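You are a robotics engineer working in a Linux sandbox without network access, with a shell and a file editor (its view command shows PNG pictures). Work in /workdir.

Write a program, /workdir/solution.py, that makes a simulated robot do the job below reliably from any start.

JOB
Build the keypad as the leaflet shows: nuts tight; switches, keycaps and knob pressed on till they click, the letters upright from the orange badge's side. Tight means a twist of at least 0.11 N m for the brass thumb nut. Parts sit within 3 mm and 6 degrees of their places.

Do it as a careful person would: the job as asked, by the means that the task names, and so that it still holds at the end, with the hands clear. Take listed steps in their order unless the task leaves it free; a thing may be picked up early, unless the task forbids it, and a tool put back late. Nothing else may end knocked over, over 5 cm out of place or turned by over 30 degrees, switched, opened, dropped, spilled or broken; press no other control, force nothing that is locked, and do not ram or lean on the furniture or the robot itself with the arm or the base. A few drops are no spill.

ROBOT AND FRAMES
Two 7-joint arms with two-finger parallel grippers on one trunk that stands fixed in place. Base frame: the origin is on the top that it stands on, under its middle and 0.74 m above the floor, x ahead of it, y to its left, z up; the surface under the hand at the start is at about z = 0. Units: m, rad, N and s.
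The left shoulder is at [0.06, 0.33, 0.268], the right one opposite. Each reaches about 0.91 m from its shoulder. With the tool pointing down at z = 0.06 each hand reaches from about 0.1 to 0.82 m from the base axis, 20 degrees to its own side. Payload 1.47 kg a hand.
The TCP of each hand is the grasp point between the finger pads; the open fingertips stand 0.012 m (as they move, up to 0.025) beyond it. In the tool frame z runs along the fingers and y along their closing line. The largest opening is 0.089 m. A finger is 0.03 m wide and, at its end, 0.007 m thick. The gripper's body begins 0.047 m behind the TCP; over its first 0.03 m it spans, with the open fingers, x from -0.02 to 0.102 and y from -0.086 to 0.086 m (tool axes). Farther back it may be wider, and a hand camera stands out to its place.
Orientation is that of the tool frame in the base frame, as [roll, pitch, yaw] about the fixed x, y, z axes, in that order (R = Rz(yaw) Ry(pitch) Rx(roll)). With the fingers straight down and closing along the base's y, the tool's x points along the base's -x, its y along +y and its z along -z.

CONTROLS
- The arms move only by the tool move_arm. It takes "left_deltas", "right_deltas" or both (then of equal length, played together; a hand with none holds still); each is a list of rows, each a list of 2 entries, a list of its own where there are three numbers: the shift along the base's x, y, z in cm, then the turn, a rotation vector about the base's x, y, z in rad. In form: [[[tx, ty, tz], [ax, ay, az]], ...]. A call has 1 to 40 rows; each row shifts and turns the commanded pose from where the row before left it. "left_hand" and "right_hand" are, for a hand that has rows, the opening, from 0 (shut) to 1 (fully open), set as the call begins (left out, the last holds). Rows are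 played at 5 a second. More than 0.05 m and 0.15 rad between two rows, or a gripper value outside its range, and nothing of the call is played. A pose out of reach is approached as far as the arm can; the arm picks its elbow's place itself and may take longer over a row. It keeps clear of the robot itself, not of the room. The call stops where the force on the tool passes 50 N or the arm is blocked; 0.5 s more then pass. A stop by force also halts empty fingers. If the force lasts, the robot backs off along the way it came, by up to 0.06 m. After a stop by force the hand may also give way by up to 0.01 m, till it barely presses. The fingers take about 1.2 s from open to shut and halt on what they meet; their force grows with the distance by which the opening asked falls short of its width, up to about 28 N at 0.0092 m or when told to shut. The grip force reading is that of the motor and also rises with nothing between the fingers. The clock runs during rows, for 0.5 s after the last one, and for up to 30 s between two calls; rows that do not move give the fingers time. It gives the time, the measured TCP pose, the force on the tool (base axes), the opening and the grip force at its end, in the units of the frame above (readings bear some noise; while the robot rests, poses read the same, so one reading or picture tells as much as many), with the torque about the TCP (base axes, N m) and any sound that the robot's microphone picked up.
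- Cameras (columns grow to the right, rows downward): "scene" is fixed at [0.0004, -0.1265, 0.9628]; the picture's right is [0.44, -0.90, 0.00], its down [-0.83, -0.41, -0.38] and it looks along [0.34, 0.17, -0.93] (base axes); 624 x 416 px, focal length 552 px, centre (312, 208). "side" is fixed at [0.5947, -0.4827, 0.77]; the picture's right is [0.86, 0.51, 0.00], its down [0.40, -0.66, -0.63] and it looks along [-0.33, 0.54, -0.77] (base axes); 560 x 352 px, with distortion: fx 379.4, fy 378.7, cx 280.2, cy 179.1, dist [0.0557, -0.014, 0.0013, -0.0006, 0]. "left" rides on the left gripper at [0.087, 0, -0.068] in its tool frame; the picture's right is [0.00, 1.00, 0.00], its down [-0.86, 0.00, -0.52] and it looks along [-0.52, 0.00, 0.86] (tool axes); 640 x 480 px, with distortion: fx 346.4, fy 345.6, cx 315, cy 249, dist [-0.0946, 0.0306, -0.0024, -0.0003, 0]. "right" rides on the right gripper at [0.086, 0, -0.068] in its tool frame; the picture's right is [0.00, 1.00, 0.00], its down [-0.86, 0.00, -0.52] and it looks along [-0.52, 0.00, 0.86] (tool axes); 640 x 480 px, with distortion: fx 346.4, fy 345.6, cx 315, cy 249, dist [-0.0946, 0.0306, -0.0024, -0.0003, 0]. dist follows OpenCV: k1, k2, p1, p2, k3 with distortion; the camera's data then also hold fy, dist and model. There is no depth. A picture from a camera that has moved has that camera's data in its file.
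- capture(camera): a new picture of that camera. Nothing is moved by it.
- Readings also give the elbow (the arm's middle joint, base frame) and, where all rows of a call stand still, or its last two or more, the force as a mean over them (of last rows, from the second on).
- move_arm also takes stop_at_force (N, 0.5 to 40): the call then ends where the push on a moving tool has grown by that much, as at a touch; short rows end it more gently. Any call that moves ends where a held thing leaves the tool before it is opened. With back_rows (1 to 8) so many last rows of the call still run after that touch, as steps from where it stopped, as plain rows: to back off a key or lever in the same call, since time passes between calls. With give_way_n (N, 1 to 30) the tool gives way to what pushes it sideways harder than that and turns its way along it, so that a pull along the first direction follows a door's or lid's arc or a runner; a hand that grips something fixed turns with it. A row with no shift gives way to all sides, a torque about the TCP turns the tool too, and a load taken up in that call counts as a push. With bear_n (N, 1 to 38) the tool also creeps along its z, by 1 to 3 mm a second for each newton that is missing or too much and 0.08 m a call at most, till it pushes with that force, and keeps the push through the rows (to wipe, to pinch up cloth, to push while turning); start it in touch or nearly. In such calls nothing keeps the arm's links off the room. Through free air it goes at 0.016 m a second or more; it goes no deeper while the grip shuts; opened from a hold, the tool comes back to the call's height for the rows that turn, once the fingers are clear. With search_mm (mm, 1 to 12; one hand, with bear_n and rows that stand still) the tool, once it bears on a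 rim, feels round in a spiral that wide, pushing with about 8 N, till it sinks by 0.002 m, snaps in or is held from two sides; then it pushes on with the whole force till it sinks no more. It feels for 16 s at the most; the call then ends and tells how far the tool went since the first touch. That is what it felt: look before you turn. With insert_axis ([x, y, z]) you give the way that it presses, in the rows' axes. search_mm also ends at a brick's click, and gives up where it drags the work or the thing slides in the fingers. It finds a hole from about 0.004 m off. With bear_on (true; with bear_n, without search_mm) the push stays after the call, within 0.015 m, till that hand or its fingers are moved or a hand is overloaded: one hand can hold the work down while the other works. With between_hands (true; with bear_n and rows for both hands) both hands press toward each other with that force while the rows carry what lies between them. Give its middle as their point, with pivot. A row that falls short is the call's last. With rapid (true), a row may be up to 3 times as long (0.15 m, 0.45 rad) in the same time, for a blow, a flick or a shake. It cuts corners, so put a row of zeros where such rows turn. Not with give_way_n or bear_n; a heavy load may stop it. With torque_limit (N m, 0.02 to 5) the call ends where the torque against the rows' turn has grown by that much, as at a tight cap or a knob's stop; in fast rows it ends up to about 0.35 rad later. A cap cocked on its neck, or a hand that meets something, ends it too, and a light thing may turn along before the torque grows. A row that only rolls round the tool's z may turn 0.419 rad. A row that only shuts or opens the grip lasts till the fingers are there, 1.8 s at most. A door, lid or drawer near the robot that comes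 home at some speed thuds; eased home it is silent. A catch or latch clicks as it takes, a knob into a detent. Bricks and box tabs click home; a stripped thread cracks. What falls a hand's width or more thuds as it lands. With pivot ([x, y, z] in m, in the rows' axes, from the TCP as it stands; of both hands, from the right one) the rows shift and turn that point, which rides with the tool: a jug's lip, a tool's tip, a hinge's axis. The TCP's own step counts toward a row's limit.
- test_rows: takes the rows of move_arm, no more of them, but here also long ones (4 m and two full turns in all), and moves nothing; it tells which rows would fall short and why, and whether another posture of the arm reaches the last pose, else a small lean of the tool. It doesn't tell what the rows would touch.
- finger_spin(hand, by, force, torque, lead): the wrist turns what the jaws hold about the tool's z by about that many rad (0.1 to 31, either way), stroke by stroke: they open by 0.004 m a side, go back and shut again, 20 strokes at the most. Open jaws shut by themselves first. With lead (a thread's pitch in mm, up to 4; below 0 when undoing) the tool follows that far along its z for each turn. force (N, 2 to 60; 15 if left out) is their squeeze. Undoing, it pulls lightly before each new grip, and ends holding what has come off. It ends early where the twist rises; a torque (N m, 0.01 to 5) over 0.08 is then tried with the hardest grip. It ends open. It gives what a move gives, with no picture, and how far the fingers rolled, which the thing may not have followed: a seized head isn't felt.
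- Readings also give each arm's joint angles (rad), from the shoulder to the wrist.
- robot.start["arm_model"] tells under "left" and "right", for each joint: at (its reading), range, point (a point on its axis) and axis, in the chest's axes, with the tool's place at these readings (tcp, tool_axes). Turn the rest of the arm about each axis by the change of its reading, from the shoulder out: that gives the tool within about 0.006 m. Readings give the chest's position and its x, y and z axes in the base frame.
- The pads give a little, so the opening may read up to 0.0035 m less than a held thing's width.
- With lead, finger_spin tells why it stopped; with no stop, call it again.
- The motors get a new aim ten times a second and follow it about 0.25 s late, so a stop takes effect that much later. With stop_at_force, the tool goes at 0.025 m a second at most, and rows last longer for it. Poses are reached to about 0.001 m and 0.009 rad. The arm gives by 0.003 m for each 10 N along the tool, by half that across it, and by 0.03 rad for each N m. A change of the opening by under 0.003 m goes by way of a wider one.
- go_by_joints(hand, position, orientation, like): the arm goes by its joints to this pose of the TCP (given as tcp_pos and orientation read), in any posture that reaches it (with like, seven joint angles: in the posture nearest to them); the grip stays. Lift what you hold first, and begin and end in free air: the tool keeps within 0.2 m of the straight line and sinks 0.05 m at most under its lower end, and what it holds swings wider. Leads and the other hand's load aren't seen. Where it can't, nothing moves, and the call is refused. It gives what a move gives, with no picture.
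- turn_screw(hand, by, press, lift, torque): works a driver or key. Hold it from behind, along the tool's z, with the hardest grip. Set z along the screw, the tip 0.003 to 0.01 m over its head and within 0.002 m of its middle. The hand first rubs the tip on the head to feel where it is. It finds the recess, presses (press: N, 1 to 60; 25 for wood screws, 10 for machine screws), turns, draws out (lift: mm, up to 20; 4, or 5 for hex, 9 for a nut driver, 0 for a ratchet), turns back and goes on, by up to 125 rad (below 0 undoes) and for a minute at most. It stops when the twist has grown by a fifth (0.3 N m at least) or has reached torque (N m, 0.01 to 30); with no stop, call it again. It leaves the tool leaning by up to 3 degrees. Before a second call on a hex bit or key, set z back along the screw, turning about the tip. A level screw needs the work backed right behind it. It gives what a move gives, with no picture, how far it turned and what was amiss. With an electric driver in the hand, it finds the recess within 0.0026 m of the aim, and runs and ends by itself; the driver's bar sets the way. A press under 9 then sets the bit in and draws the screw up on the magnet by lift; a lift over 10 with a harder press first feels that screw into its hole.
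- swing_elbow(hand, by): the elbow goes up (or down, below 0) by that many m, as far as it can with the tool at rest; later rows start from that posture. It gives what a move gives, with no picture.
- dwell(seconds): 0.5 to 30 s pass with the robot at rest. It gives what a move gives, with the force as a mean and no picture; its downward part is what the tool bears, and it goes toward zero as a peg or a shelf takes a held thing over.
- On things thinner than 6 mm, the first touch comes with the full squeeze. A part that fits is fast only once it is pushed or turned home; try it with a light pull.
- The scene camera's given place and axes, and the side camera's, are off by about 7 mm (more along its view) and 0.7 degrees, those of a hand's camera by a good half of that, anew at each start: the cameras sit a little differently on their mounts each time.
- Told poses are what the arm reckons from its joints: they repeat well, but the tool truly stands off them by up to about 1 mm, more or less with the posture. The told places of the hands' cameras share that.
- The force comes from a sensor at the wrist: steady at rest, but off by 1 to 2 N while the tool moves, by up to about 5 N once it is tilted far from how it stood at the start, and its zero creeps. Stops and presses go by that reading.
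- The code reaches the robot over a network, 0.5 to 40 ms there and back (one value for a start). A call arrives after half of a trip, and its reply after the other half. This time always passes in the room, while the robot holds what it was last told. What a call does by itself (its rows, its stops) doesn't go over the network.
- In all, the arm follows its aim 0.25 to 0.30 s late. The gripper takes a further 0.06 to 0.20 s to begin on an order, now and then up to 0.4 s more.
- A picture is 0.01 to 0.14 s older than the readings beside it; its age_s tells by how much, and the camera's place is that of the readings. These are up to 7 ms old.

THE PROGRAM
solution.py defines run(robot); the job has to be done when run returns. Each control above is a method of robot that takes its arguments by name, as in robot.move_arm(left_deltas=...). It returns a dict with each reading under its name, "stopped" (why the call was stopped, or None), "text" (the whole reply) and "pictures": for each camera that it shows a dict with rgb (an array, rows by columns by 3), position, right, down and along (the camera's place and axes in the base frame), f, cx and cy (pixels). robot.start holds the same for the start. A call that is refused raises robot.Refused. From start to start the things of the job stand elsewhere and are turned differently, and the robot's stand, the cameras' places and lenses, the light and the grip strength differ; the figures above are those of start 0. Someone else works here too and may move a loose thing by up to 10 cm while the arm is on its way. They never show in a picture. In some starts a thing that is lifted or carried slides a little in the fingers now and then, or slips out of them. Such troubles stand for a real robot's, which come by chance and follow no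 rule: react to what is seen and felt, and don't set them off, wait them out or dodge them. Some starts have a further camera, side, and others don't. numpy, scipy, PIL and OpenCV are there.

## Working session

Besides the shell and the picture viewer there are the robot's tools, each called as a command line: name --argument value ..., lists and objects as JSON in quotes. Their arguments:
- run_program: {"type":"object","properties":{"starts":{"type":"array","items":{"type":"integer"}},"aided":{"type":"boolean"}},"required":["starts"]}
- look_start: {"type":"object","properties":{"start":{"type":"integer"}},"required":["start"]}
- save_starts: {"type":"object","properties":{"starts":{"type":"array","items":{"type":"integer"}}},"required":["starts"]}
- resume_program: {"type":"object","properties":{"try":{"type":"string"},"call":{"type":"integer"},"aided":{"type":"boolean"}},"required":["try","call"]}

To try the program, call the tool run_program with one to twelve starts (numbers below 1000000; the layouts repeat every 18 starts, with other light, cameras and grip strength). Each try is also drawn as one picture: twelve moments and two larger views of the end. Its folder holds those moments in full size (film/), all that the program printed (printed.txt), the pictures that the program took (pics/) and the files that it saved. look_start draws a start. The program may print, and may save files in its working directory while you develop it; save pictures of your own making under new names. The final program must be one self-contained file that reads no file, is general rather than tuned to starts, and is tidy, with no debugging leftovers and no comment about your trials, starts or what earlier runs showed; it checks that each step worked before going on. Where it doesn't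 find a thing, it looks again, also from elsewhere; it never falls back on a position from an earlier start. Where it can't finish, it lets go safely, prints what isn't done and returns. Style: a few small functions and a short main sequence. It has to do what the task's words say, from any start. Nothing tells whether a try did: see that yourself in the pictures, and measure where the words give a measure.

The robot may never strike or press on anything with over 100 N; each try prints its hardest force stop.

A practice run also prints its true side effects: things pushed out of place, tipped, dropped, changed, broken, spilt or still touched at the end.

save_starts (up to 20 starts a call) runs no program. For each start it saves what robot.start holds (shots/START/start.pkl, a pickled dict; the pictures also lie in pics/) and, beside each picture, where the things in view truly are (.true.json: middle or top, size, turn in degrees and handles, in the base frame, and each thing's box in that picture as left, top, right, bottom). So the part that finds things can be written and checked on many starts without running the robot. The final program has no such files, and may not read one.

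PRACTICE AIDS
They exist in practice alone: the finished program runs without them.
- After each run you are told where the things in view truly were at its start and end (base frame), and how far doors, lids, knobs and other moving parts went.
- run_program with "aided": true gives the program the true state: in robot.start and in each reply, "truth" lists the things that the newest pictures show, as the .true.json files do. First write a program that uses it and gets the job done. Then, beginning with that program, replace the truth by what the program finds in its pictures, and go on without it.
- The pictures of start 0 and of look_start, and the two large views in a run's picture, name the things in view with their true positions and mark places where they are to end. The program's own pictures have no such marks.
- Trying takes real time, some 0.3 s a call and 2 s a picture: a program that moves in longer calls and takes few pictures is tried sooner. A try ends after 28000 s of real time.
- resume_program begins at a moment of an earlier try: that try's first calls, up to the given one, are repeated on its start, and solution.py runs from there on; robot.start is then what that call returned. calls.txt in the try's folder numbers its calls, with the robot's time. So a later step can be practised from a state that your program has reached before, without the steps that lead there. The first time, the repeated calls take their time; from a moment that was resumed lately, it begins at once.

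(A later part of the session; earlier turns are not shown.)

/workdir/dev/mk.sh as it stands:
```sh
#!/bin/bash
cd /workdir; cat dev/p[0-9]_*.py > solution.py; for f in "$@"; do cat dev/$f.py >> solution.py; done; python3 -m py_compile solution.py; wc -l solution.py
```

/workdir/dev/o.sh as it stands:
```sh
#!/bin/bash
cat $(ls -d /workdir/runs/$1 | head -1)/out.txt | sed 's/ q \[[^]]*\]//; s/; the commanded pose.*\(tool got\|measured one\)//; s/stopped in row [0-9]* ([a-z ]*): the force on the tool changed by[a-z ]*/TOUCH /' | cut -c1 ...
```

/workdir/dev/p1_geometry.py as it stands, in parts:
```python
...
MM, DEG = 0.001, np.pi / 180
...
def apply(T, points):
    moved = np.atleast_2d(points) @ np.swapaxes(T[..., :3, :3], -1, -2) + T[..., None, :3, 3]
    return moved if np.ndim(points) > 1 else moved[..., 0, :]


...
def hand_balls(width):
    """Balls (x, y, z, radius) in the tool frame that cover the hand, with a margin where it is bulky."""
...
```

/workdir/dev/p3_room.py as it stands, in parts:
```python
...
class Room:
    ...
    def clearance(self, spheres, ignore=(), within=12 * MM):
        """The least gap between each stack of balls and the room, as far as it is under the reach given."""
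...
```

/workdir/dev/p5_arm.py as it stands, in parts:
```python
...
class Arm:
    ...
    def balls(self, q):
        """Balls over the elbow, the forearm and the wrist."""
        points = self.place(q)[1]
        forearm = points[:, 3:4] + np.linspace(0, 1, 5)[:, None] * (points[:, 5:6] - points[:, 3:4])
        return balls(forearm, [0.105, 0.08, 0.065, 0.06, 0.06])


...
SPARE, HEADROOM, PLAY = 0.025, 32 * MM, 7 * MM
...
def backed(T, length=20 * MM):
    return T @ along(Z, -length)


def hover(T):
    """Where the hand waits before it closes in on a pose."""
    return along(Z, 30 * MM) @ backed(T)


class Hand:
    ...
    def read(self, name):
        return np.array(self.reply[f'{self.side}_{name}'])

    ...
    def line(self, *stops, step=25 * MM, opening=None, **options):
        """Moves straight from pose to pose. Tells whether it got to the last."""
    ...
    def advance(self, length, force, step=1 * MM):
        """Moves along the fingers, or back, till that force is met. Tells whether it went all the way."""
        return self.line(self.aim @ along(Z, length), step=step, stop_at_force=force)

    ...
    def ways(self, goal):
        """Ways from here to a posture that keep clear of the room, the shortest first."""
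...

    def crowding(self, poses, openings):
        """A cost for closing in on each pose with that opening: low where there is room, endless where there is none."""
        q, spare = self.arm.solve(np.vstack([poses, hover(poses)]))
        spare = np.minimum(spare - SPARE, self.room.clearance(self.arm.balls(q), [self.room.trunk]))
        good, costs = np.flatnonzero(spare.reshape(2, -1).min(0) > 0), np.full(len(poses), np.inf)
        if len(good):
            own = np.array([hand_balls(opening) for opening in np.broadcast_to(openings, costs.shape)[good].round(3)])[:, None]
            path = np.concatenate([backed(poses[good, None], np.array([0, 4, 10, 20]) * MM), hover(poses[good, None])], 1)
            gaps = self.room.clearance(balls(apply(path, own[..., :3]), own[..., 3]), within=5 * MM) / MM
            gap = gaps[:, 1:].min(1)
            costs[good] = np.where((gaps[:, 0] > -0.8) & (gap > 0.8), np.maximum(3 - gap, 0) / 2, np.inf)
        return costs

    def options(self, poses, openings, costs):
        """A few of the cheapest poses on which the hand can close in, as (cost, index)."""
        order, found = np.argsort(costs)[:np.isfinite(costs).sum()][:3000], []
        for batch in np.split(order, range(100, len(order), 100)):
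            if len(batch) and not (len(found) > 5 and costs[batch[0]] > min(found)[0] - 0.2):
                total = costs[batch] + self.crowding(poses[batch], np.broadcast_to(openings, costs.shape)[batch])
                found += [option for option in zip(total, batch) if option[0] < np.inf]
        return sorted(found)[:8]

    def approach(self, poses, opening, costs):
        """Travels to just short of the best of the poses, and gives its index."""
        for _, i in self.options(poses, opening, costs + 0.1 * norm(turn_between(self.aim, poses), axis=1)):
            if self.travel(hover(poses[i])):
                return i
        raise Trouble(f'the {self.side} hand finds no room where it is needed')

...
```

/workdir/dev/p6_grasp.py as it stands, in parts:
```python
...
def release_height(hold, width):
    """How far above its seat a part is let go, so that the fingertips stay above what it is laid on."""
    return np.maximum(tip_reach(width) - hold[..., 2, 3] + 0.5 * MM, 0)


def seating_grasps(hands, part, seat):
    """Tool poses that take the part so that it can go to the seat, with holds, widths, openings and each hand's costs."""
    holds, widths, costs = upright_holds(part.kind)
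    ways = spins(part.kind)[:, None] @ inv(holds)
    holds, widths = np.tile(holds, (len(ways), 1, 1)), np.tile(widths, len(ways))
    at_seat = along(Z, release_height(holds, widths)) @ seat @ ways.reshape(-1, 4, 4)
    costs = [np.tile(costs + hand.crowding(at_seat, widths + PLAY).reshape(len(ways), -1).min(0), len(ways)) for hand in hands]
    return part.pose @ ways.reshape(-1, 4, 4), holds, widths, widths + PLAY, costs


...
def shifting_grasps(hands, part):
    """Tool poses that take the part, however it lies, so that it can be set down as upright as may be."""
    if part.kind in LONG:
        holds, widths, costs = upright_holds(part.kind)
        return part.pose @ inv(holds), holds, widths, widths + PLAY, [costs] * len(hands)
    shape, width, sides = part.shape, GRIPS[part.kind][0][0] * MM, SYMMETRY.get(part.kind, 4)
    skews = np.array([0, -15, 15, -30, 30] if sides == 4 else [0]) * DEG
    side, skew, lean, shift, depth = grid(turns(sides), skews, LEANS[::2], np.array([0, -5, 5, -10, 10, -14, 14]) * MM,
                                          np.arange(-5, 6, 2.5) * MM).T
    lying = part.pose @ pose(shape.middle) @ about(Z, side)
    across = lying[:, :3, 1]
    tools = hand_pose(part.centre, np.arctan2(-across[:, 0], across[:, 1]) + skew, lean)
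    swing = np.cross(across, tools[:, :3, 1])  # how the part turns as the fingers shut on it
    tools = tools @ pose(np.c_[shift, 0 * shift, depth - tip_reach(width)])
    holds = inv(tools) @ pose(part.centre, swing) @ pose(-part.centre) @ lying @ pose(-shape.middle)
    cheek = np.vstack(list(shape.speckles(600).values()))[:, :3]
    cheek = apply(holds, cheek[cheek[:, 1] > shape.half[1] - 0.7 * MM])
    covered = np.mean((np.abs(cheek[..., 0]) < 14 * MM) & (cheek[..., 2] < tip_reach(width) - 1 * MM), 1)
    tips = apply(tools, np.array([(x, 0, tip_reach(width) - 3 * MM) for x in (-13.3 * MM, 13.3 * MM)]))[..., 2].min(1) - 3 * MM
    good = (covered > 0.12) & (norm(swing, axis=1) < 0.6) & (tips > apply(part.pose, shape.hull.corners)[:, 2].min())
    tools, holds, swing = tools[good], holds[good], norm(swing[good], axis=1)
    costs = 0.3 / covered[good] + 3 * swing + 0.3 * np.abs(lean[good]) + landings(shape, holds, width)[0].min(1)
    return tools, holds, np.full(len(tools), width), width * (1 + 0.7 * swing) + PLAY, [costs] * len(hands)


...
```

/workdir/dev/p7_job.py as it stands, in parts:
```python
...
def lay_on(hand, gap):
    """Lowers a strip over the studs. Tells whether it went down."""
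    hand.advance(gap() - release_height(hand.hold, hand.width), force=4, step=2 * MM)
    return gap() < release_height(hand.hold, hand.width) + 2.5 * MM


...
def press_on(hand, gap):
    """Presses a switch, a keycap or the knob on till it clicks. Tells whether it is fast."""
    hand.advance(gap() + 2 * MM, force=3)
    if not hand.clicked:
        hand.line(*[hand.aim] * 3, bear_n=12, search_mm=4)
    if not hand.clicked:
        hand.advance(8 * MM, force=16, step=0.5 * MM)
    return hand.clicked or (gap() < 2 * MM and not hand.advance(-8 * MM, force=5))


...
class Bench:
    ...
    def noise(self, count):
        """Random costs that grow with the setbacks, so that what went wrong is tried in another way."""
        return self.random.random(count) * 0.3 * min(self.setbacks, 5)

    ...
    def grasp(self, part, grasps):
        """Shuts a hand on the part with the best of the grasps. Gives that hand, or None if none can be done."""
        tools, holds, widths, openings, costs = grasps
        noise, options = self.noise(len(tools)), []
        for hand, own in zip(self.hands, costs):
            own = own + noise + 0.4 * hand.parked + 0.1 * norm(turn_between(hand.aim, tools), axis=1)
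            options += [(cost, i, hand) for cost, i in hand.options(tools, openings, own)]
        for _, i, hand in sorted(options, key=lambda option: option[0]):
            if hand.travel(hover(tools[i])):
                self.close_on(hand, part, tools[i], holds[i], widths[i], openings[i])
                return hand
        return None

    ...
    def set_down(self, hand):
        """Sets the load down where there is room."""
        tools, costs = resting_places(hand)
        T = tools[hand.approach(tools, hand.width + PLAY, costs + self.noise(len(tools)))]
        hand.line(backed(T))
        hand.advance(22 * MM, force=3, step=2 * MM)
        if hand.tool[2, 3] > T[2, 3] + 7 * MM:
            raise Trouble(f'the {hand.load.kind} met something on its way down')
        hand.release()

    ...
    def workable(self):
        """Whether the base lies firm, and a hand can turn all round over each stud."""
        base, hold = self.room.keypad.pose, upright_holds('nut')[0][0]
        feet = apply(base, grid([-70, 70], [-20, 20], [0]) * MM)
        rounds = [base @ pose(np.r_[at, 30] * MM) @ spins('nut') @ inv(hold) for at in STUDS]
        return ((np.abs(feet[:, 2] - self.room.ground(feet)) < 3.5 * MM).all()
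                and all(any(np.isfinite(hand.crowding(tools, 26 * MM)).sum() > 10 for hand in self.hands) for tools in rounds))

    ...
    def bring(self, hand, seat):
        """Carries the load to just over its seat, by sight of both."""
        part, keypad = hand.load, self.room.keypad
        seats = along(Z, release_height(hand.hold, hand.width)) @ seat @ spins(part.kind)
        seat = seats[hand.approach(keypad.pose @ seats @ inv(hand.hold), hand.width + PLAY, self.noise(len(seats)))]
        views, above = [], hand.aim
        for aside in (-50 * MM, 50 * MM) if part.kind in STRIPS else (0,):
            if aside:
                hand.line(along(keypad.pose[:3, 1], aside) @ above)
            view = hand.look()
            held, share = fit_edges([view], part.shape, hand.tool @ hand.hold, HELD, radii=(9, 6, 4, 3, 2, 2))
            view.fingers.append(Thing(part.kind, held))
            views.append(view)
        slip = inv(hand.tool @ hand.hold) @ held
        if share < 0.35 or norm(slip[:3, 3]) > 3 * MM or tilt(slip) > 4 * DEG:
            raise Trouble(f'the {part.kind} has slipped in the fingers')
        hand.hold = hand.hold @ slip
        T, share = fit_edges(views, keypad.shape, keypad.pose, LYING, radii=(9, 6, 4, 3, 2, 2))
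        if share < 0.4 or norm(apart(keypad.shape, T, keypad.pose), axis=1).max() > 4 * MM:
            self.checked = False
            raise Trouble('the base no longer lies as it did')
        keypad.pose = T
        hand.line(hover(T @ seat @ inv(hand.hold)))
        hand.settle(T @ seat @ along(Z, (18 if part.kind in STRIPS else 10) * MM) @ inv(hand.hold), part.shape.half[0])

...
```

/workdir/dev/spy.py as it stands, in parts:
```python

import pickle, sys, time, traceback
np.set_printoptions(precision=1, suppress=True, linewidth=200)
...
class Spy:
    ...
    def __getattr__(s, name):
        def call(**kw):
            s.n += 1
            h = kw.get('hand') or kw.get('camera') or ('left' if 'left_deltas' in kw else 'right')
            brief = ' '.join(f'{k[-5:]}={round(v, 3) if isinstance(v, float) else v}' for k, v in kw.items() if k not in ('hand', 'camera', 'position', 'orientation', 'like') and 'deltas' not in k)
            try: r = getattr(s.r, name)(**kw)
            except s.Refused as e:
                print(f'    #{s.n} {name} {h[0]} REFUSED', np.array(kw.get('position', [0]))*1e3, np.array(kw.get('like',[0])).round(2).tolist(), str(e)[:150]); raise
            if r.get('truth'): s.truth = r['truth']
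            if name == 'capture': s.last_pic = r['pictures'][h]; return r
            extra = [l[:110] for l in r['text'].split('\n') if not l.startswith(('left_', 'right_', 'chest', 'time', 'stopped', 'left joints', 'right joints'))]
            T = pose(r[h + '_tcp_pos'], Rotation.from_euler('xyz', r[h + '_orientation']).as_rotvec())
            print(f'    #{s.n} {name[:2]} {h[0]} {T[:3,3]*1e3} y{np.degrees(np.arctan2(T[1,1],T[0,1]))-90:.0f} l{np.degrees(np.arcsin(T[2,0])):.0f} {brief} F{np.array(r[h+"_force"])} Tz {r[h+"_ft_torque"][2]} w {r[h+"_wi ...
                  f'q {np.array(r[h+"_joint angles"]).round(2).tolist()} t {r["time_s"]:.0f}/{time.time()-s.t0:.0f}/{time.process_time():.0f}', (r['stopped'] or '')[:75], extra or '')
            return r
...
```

```bash
cd /workdir; python3 - <<'E'
import re
def sub(f,a,b):
    s=open(f).read(); assert s.count(a)==1,(f,a,s.count(a)); open(f,'w').write(s.replace(a,b))
sub('dev/p5_arm.py','''    def crowding(self, poses, openings):
        """A cost for closing in on each pose with that opening: low where there is room, endless where there is none."""
''','''    def crowding(self, poses, widths, part=None):
        """A cost for closing in on each pose and drawing back, with the fingers shut to the width and with them loose:
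        low where there is room, endless where there is none."""
''')
sub('dev/p5_arm.py','''        if len(good):
            own = np.array([hand_balls(opening) for opening in np.broadcast_to(openings, costs.shape)[good].round(3)])[:, None]
            path = np.concatenate([backed(poses[good, None], np.array([0, 4, 10, 20]) * MM), hover(poses[good, None])], 1)
            gaps = self.room.clearance(balls(apply(path, own[..., :3]), own[..., 3]), within=5 * MM) / MM
            gap = gaps[:, 1:].min(1)
            costs[good] = np.where((gaps[:, 0] > -0.8) & (gap > 0.8), np.maximum(3 - gap, 0) / 2, np.inf)
        return costs

    def options(self, poses, openings, costs):
''','''        costs[good] = 0
        for play, ignore in ((PLAY, []), (0, [part])):
            good = np.flatnonzero(costs < np.inf)
            if len(good):
                own = np.array([hand_balls(width) for width in (np.broadcast_to(widths, costs.shape)[good] + play).round(3)])[:, None]
                path = np.concatenate([backed(poses[good, None], np.array([0, 4, 10, 20]) * MM), hover(poses[good, None])], 1)
                gaps = self.room.clearance(balls(apply(path, own[..., :3]), own[..., 3]), ignore, within=5 * MM) / MM
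                gap = gaps[:, 1:].min(1)
                costs[good] += np.where((gaps[:, 0] > -0.8) & (gap > 0.8), np.maximum(3 - gap, 0) / 3, np.inf)
        return costs

    def options(self, poses, widths, costs, part=None):
''')
sub('dev/p5_arm.py','self.crowding(poses[batch], np.broadcast_to(openings, costs.shape)[batch])','self.crowding(poses[batch], np.broadcast_to(widths, costs.shape)[batch], part)')
sub('dev/p5_arm.py','''    def approach(self, poses, opening, costs):
        """Travels to just short of the best of the poses, and gives its index."""
        for _, i in self.options(poses, opening, costs''','''    def approach(self, poses, costs):
        """Carries the load to just short of the best of the poses, and gives its index."""
        for _, i in self.options(poses, self.width, costs''')
sub('dev/p6_grasp.py','hand.crowding(at_seat, widths + PLAY)','hand.crowding(at_seat, widths)')
sub('dev/p6_grasp.py','return part.pose @ ways.reshape(-1, 4, 4), holds, widths, widths + PLAY, costs','return part.pose @ ways.reshape(-1, 4, 4), holds, widths, widths, costs')
sub('dev/p6_grasp.py','return part.pose @ inv(holds), holds, widths, widths + PLAY, [costs] * len(hands)','return part.pose @ inv(holds), holds, widths, widths, [costs] * len(hands)')
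sub('dev/p6_grasp.py','width * (1 + 0.7 * swing) + PLAY, [costs]','width * (1 + 0.7 * swing), [costs]')
sub('dev/p6_grasp.py','with holds, widths, openings and each hand\'s costs','with holds, widths, spans and each hand\'s costs')
sub('dev/p7_job.py','tools, holds, widths, openings, costs = grasps','tools, holds, widths, spans, costs = grasps')
sub('dev/p7_job.py','hand.options(tools, openings, own)','hand.options(tools, spans, own, part)')
sub('dev/p7_job.py','widths[i], openings[i])','widths[i], spans[i] + PLAY)')
sub('dev/p7_job.py','hand.approach(tools, hand.width + PLAY, costs','hand.approach(tools, costs')
sub('dev/p7_job.py','inv(hand.hold), hand.width + PLAY, self.noise(len(seats)))','inv(hand.hold), self.noise(len(seats)))')
sub('dev/p7_job.py','hand.crowding(tools, 26 * MM)','hand.crowding(tools, 19 * MM)')
sub('dev/p7_job.py','''    hand.advance(gap() + 2 * MM, force=3)
    if not hand.clicked:
        hand.line(*[hand.aim] * 3, bear_n=12, search_mm=4)
''','''    hand.advance(gap() + 4 * MM, force=7)
    if not hand.clicked:
        hand.line(*[hand.aim] * 3, bear_n=12, search_mm=3)
''')
sub('dev/p7_job.py','''    return gap() < release_height(hand.hold, hand.width) + 2.5 * MM''','''    return gap() < release_height(hand.hold, hand.width) + 3.5 * MM''')
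sub('dev/spy.py','''            s.n += 1
''','''            s.n += 1
            if time.time() - s.t0 > LIMIT or os.path.exists('/workdir/stop') or os.path.exists('stop'): raise SystemError('dev stop')
''')
sub('dev/spy.py','import pickle, sys, time, traceback','import os, pickle, sys, time, traceback\nLIMIT = 4200')
E
dev/mk.sh spy; dev/o.sh 019_start4 230 | awk '/== STEP foam/{n++} n>=1' | head -100 | grep -B12 -A3 'FASTEN lay_on' | cut -c1-170; python3 tmp/truth.py | cut -c1-220 | head -60
```

```text
1441 solution.py
    #46 mo r [412.3  70.4  87.6] y-90 l-0 force=18 F[ 0.4 -0.1 -0.4] Tz -0.01 w 41.9 t 64/87/12  
    #47 go r [314.8  -0.7  92.7] y-90 l-0  F[ 0.4  0.3 -0.2] Tz -0.02 w 41.9 t 66/90/12  
    #48 mo r [265.1  -0.5  93.2] y-90 l-0  F[ 0.4 -0.3  0. ] Tz -0.01 w 41.9 t 67/91/12  
  bring foam pic 14 share 1.00 moved [ 0.1 -0.1  0.4] [-0.1 -0.  -0. ] ERR [ 0.   0.  -0.7] dy -0.1 true tilt 1
    #50 mo r [365.6   0.1  92.9] y-90 l-0  F[ 0.4 -0.4  0. ] Tz -0.01 w 41.9 t 68/94/12  
  bring foam pic 15 share 1.00 moved [ 0.1 -0.1  0.4] [-0.1 -0.  -0. ] ERR [-0.6 -0.4 -1. ] dy -0.0 true tilt 1
  bring base pic 15 share 0.84 moved [-0.2 -0.3  0.2] [-0.   0.   0.1] ERR [-0.4 -0.3 -0.6] dy -0.0 true tilt 0
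    #52 mo r [314.6   0.4  93.3] y-90 l-0  F[0.4 0.  0.3] Tz -0.02 w 41.9 t 69/97/12  
    #53 mo r [314.1  -0.   61. ] y-90 l0  F[ 0.4 -0.2  0.2] Tz 0.0 w 41.9 t 71/100/12  
    #54 mo r [315.   -0.2  60.8] y-90 l0  F[0.2 0.  0.6] Tz -0.01 w 41.9 t 73/102/12  
    #55 mo r [314.8  -0.3  61.2] y-90 l0  F[ 0.2 -0.1  0.3] Tz -0.01 w 41.9 t 74/104/12  
    #56 mo r [315.2   0.5  43.2] y-90 l0 force=4 F[ 0.5 -0.2  1.1] Tz -0.01 w 41.9 t 77/107/12 TOUCH 
 FASTEN lay_on gap 21.0 -> 3.0 True
    #57 mo r [315.2   0.5  43.1] y-90 l0 _hand=0.55 F[ 0.4 -0.2  0.5] Tz -0.02 w 49.2 t 78/109/12  
    #58 mo r [314.9   0.   94. ] y-90 l0 force=18 F[ 0.5 -0.2 -0.2] Tz -0.01 w 49.2 t 80/112/12  
    #59 mo r [314.8  -0.2  93. ] y-90 l0 _hand=1.0 F[ 0.3 -0.3  0.3] Tz -0.01 w 88.8 t 82/113/12  
--
  follow circuit pic 20 share 0.91 moved [-0.3 -0.1  0.1] [ 0. -0. -0.] ERR [-0.3 -0.5 -1.1] dy -0.1 true tilt 0
    #70 mo r [ 413.1 -150.8   37.3] y90 l-0 _hand=0.337 F[ 0.3 -0.1  0.3] Tz 0.0 w 41.9 t 95/133/13  
    #71 mo r [ 412.4 -151.1   87.3] y90 l-0 force=18 F[ 0.2 -0.1 -0.5] Tz -0.01 w 41.9 t 97/137/13  
    #72 go r [314.1  -0.5  96.3] y90 l-0  F[0.4 0.2 0.1] Tz -0.02 w 41.9 t 99/139/13  
    #73 mo r [264.5  -1.   97.1] y90 l-0  F[ 0.8 -0.2 -0.2] Tz -0.01 w 41.9 t 100/141/13  
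  bring circuit pic 21 share 0.87 moved [0.1 0.1 0.2] [ 0.6 -0.3 -0.1] ERR [-0.6 -0.7 -0.1] dy -0.2 true tilt 0
    #75 mo r [365.1  -0.9  96.3] y90 l-0  F[ 0.1  0.1 -0.2] Tz -0.02 w 41.9 t 101/144/13  
  bring circuit pic 22 share 0.87 moved [0.1 0.  0.2] [ 0.4 -0.3 -0.1] ERR [ 0.  -0.6 -0.9] dy -0.3 true tilt 0
  bring base pic 22 share 0.80 moved [ 0.3  0.4 -0.1] [-0.   0.  -0.1] ERR [-0.  -0.6 -0.7] dy -0.2 true tilt 0
    #77 mo r [314.9  -1.9  96.1] y90 l-1  F[ 0.2 -0.5  0. ] Tz -0.01 w 41.9 t 102/147/14  
    #78 mo r [315.3  -1.3  64.4] y90 l-0  F[ 0.1 -0.3  0. ] Tz 0.0 w 41.9 t 104/149/14  
    #79 mo r [315.4  -0.9  46.3] y90 l-1 force=4 F[ 0.2  0.3 -0.1] Tz -0.01 w 41.9 t 107/153/14  
 FASTEN lay_on gap 21.0 -> 2.9 True
    #80 mo r [315.3  -1.   46.2] y90 l-1 _hand=0.55 F[0.1 0.  0.4] Tz -0.01 w 48.8 t 108/154/14  
    #81 mo r [315.3  -1.2  95.9] y90 l-1 force=18 F[ 0.3 -0.4  0.1] Tz -0.02 w 48.8 t 111/156/14  
    #82 mo r [315.3  -1.2  95.9] y90 l-1 _hand=1.0 F[ 0.3 -0.3  0.3] Tz -0.01 w 88.8 t 112/158/14  
--
    #95 mo l [334.9 237.8  90. ] y-180 l-0 force=18 F[ 0.   0.2 -1. ] Tz 0.01 w 41.9 t 130/187/16  
    #96 go l [314.9  -1.4  98.1] y90 l0  F[ 0.   0.3 -1. ] Tz 0.01 w 41.9 t 132/192/16  
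    #97 mo l [265.4  -1.   98.2] y90 l0  F[-0.5  0.2 -1. ] Tz 0.0 w 41.9 t 133/194/16  
  bring plate pic 28 share 0.90 moved [0.3 0.  0.2] [-0.2 -0.3  0.2] ERR [0.3 0.2 0.3] dy -0.0 true tilt 1
    #99 mo l [365.7  -0.9  98. ] y90 l0  F[-0.5  0.4 -0.3] Tz 0.01 w 41.9 t 134/199/16  
  bring plate pic 29 share 0.92 moved [0.3 0.  0.2] [-0.2 -0.3  0.2] ERR [-0.4  0.4  0.1] dy -0.0 true tilt 1
  bring base pic 29 share 0.83 moved [-1.  -0.2  0.4] [-0.1 -0.1  0.1] ERR [-0.2  0.4 -0.3] dy -0.0 true tilt 0
    #101 mo l [314.6  -0.3  97.9] y90 l-0  F[ 0.1  0.5 -1.2] Tz 0.01 w 41.9 t 136/203/16  
    #102 mo l [314.5  -0.4  65.8] y90 l-0  F[-0.1  0.2 -1. ] Tz 0.01 w 41.9 t 138/207/16  
    #103 mo l [315.1   0.1  66.4] y90 l-0  F[-0.2  0.5 -1. ] Tz 0.01 w 41.9 t 139/210/16  
    #104 mo l [315.3  -0.   66.6] y89 l-0  F[-0.3  0.5 -0.8] Tz 0.01 w 41.9 t 140/213/16  
    #105 mo l [314.7   0.1  47.9] y89 l-0 force=4 F[ 0.   0.2 -0.7] Tz 0.03 w 41.9 t 143/219/16  
 FASTEN lay_on gap 18.4 -> -0.3 True
    #106 mo l [314.8  -0.3  48.2] y89 l-0 _hand=0.55 F[-0.2  0.4  0.2] Tz 0.01 w 48.8 t 144/222/16  
== 0 16
base(315,50,22;-90) foam strip(413,120,19;-90) circuit board(234,-191,18;1) switch plate(335,288,20;0) nut(419,-20,14;-96) nut(263,384,6;135) switch(234,54,16;123) switch(269,65,16;92) switch(261,-139,16;-160) switch(397
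== 1 16
base(271,-22,22;-159) foam strip(413,120,19;-90) circuit board(413,-100,27;-90) switch plate(335,288,20;0) nut(147,194,6;110) nut(235,215,14;73) switch(180,274,7;159;TILT99 [0.016, 0.016, 0.016]) switch(135,81,8;-162) sw
== 2 16
base(315,50,22;-90) foam strip(413,120,19;-90) circuit board(347,-110,18;3) switch plate(335,288,20;0) nut(193,-87,8;-83;TILT50 [0.017, 0.017, 0.011]) nut(166,45,6;-21) switch(205,358,8;-32) switch(451,372,8;69) switch(2
== 3 16
base(295,-101,22;81) foam strip(413,-30,19;-90) circuit board(413,-250,27;-90) switch plate(335,138,20;0) nut(118,-30,6;66) nut(78,-22,6;117) switch(139,13,8;-91) switch(271,74,16;33) switch(474,195,8;-41) switch(217,-30
== 4 16
base(315,0,22;-90) foam strip(413,70,19;-90) circuit board(413,-150,27;-90) switch plate(335,238,20;0) nut(220,297,6;-108) nut(127,-110,6;77) switch(319,191,16;-125) switch(184,-157,8;-104) switch(176,126,8;19) switch(12
== 5 16
base(100,-155,18;113;TILT4 [0.2, 0.052, 0.027]) foam strip(363,-30,19;-90) circuit board(291,-338,18;3) switch plate(285,138,20;0) nut(88,-24,6;95) nut(262,-15,14;-74) switch(142,52,12;137;TILT42 [0.016, 0.016, 0.016]) s
== 6 16
base(315,-50,22;-90) foam strip(413,20,19;-90) circuit board(281,-336,17;-40;TILT5 [0.196, 0.042, 0.02]) switch plate(335,188,20;0) nut(195,242,6;-123) nut(172,-54,6;-144) switch(271,74,16;144) switch(138,30,8;-9) switch
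== 7 16
base(330,-57,22;-104) foam strip(413,20,19;-90) circuit board(413,-200,27;-90) switch plate(335,188,20;0) nut(137,-76,6;63) nut(154,138,6;-125) switch(167,-3,8;-83) switch(312,83,16;24) switch(179,164,7;-82;TILT127 [0.01
== 8 16
base(265,0,22;-90) foam strip(363,70,19;-90) circuit board(363,-150,27;-90) switch plate(285,238,20;0) nut(319,-18,14;-88) nut(183,-69,14;7) switch(139,-38,9;49;TILT12 [0.016, 0.016, 0.016]) switch(51,-161,8;-47) switch(
== 9 16
base(341,135,22;-97) foam strip(413,120,19;-90) circuit board(413,-100,27;-90) switch plate(335,288,20;0) nut(201,94,14;172) nut(234,-61,14;-126) switch(281,355,7;-36;TILT99 [0.016, 0.016, 0.016]) switch(278,224,16;-133)
== 10 16
base(271,-24,21;12;TILT1 [0.2, 0.052, 0.027]) foam strip(413,-30,19;-90) circuit board(234,-373,18;-145) switch plate(335,138,20;0) nut(176,161,6;-74) nut(67,81,6;-78) switch(360,191,9;63;TILT10 [0.016, 0.016, 0.016]) sw
== 11 16
base(296,-101,22;88) foam strip(413,20,19;-90) circuit board(380,-248,23;-92;TILT14 [0.196, 0.042, 0.02]) switch plate(335,188,20;0) nut(363,-81,14;-14) nut(101,-21,6;79) switch(231,-160,16;37) switch(223,0,16;92) switch
== 12 16
base(265,0,22;-90) foam strip(363,70,19;-90) circuit board(317,-300,15;-166;TILT7 [0.196, 0.042, 0.02]) switch plate(285,238,20;0) nut(72,9,6;180) nut(387,-83,14;-103) switch(113,-29,8;142) switch(203,11,16;-61) switch(9
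== 13 16
base(143,33,14;-86) foam strip(413,70,19;-90) circuit board(412,-267,20;-89;TILT6 [0.196, 0.042, 0.02]) switch plate(335,238,20;0) nut(293,102,14;-138) nut(277,334,6;134) switch(222,-26,16;-127) switch(350,-117,16;129) s
== 14 16
base(265,-132,22;-91) foam strip(363,70,19;-90) circuit board(363,-150,27;-90) switch plate(285,238,20;0) nut(162,260,14;170) nut(54,172,6;11) switch(213,-57,16;-180) switch(256,151,16;100) switch(111,-42,8;-101) switch(
== 15 16
base(315,0,22;-90) foam strip(413,70,19;-90) circuit board(333,-190,23;-1;TILT3 [0.196, 0.042, 0.02]) switch plate(335,238,20;0) nut(157,-143,6;116) nut(109,154,6;111) switch(366,-84,16;135) switch(248,-128,16;49) switch
== 16 16
base(315,-50,22;-90) foam strip(413,20,19;-90) circuit board(413,-200,27;-90) switch plate(335,188,20;0) nut(115,-12,6;108) nut(220,283,6;-96) switch(258,-9,16;19) switch(122,-155,8;-94) switch(352,-297,16;163) switch(36
== 17 16
base(265,0,22;-90) foam strip(363,70,19;-90) circuit board(344,-134,26;-90;TILT25 [0.196, 0.042, 0.02]) switch plate(285,238,20;0) nut(156,357,6;138) nut(122,-7,6;6) switch(210,157,16;-94) switch(212,-56,16;-173) switch(
```

```bash
free -m; nproc; df -h /workdir | tail -1; ps aux --sort=-rss | head -8 | cut -c1-200; du -sh /workdir/runs/019_start4 /workdir/runs/019_start4/pics
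```

```text
               total        used        free      shared  buff/cache   available
Mem:            3984         346        3557          13         302        3638
Swap:              0           0           0
2
/dev/vda        252G  2.5G   79G   4% /
USER       PID %CPU %MEM    VSZ   RSS TTY      STAT START   TIME COMMAND
root         1  0.2  0.3  65980 13536 ?        S<Ll 09:44   0:55 /process_api --firecracker-init --addr 0.0.0.0:2024 --max-ws-buffer-size 32768 --block-local-connections --log-vsock-port 5002 --contro
agent      444  0.0  0.1   6160  5204 ?        Ss   09:44   0:00 bash /dev/fd/3
agent     5369  0.0  0.1   7112  4172 ?        R    16:24   0:00 ps aux --sort=-rss
agent     5362  0.0  0.0   6160  3392 ?        S    16:24   0:00 bash /dev/fd/3
agent     5371  0.0  0.0   7696  3356 ?        S    16:24   0:00 cut -c1-200
agent     5370  0.0  0.0   7696  3184 ?        S    16:24   0:00 head -8
130M	/workdir/runs/019_start4
```

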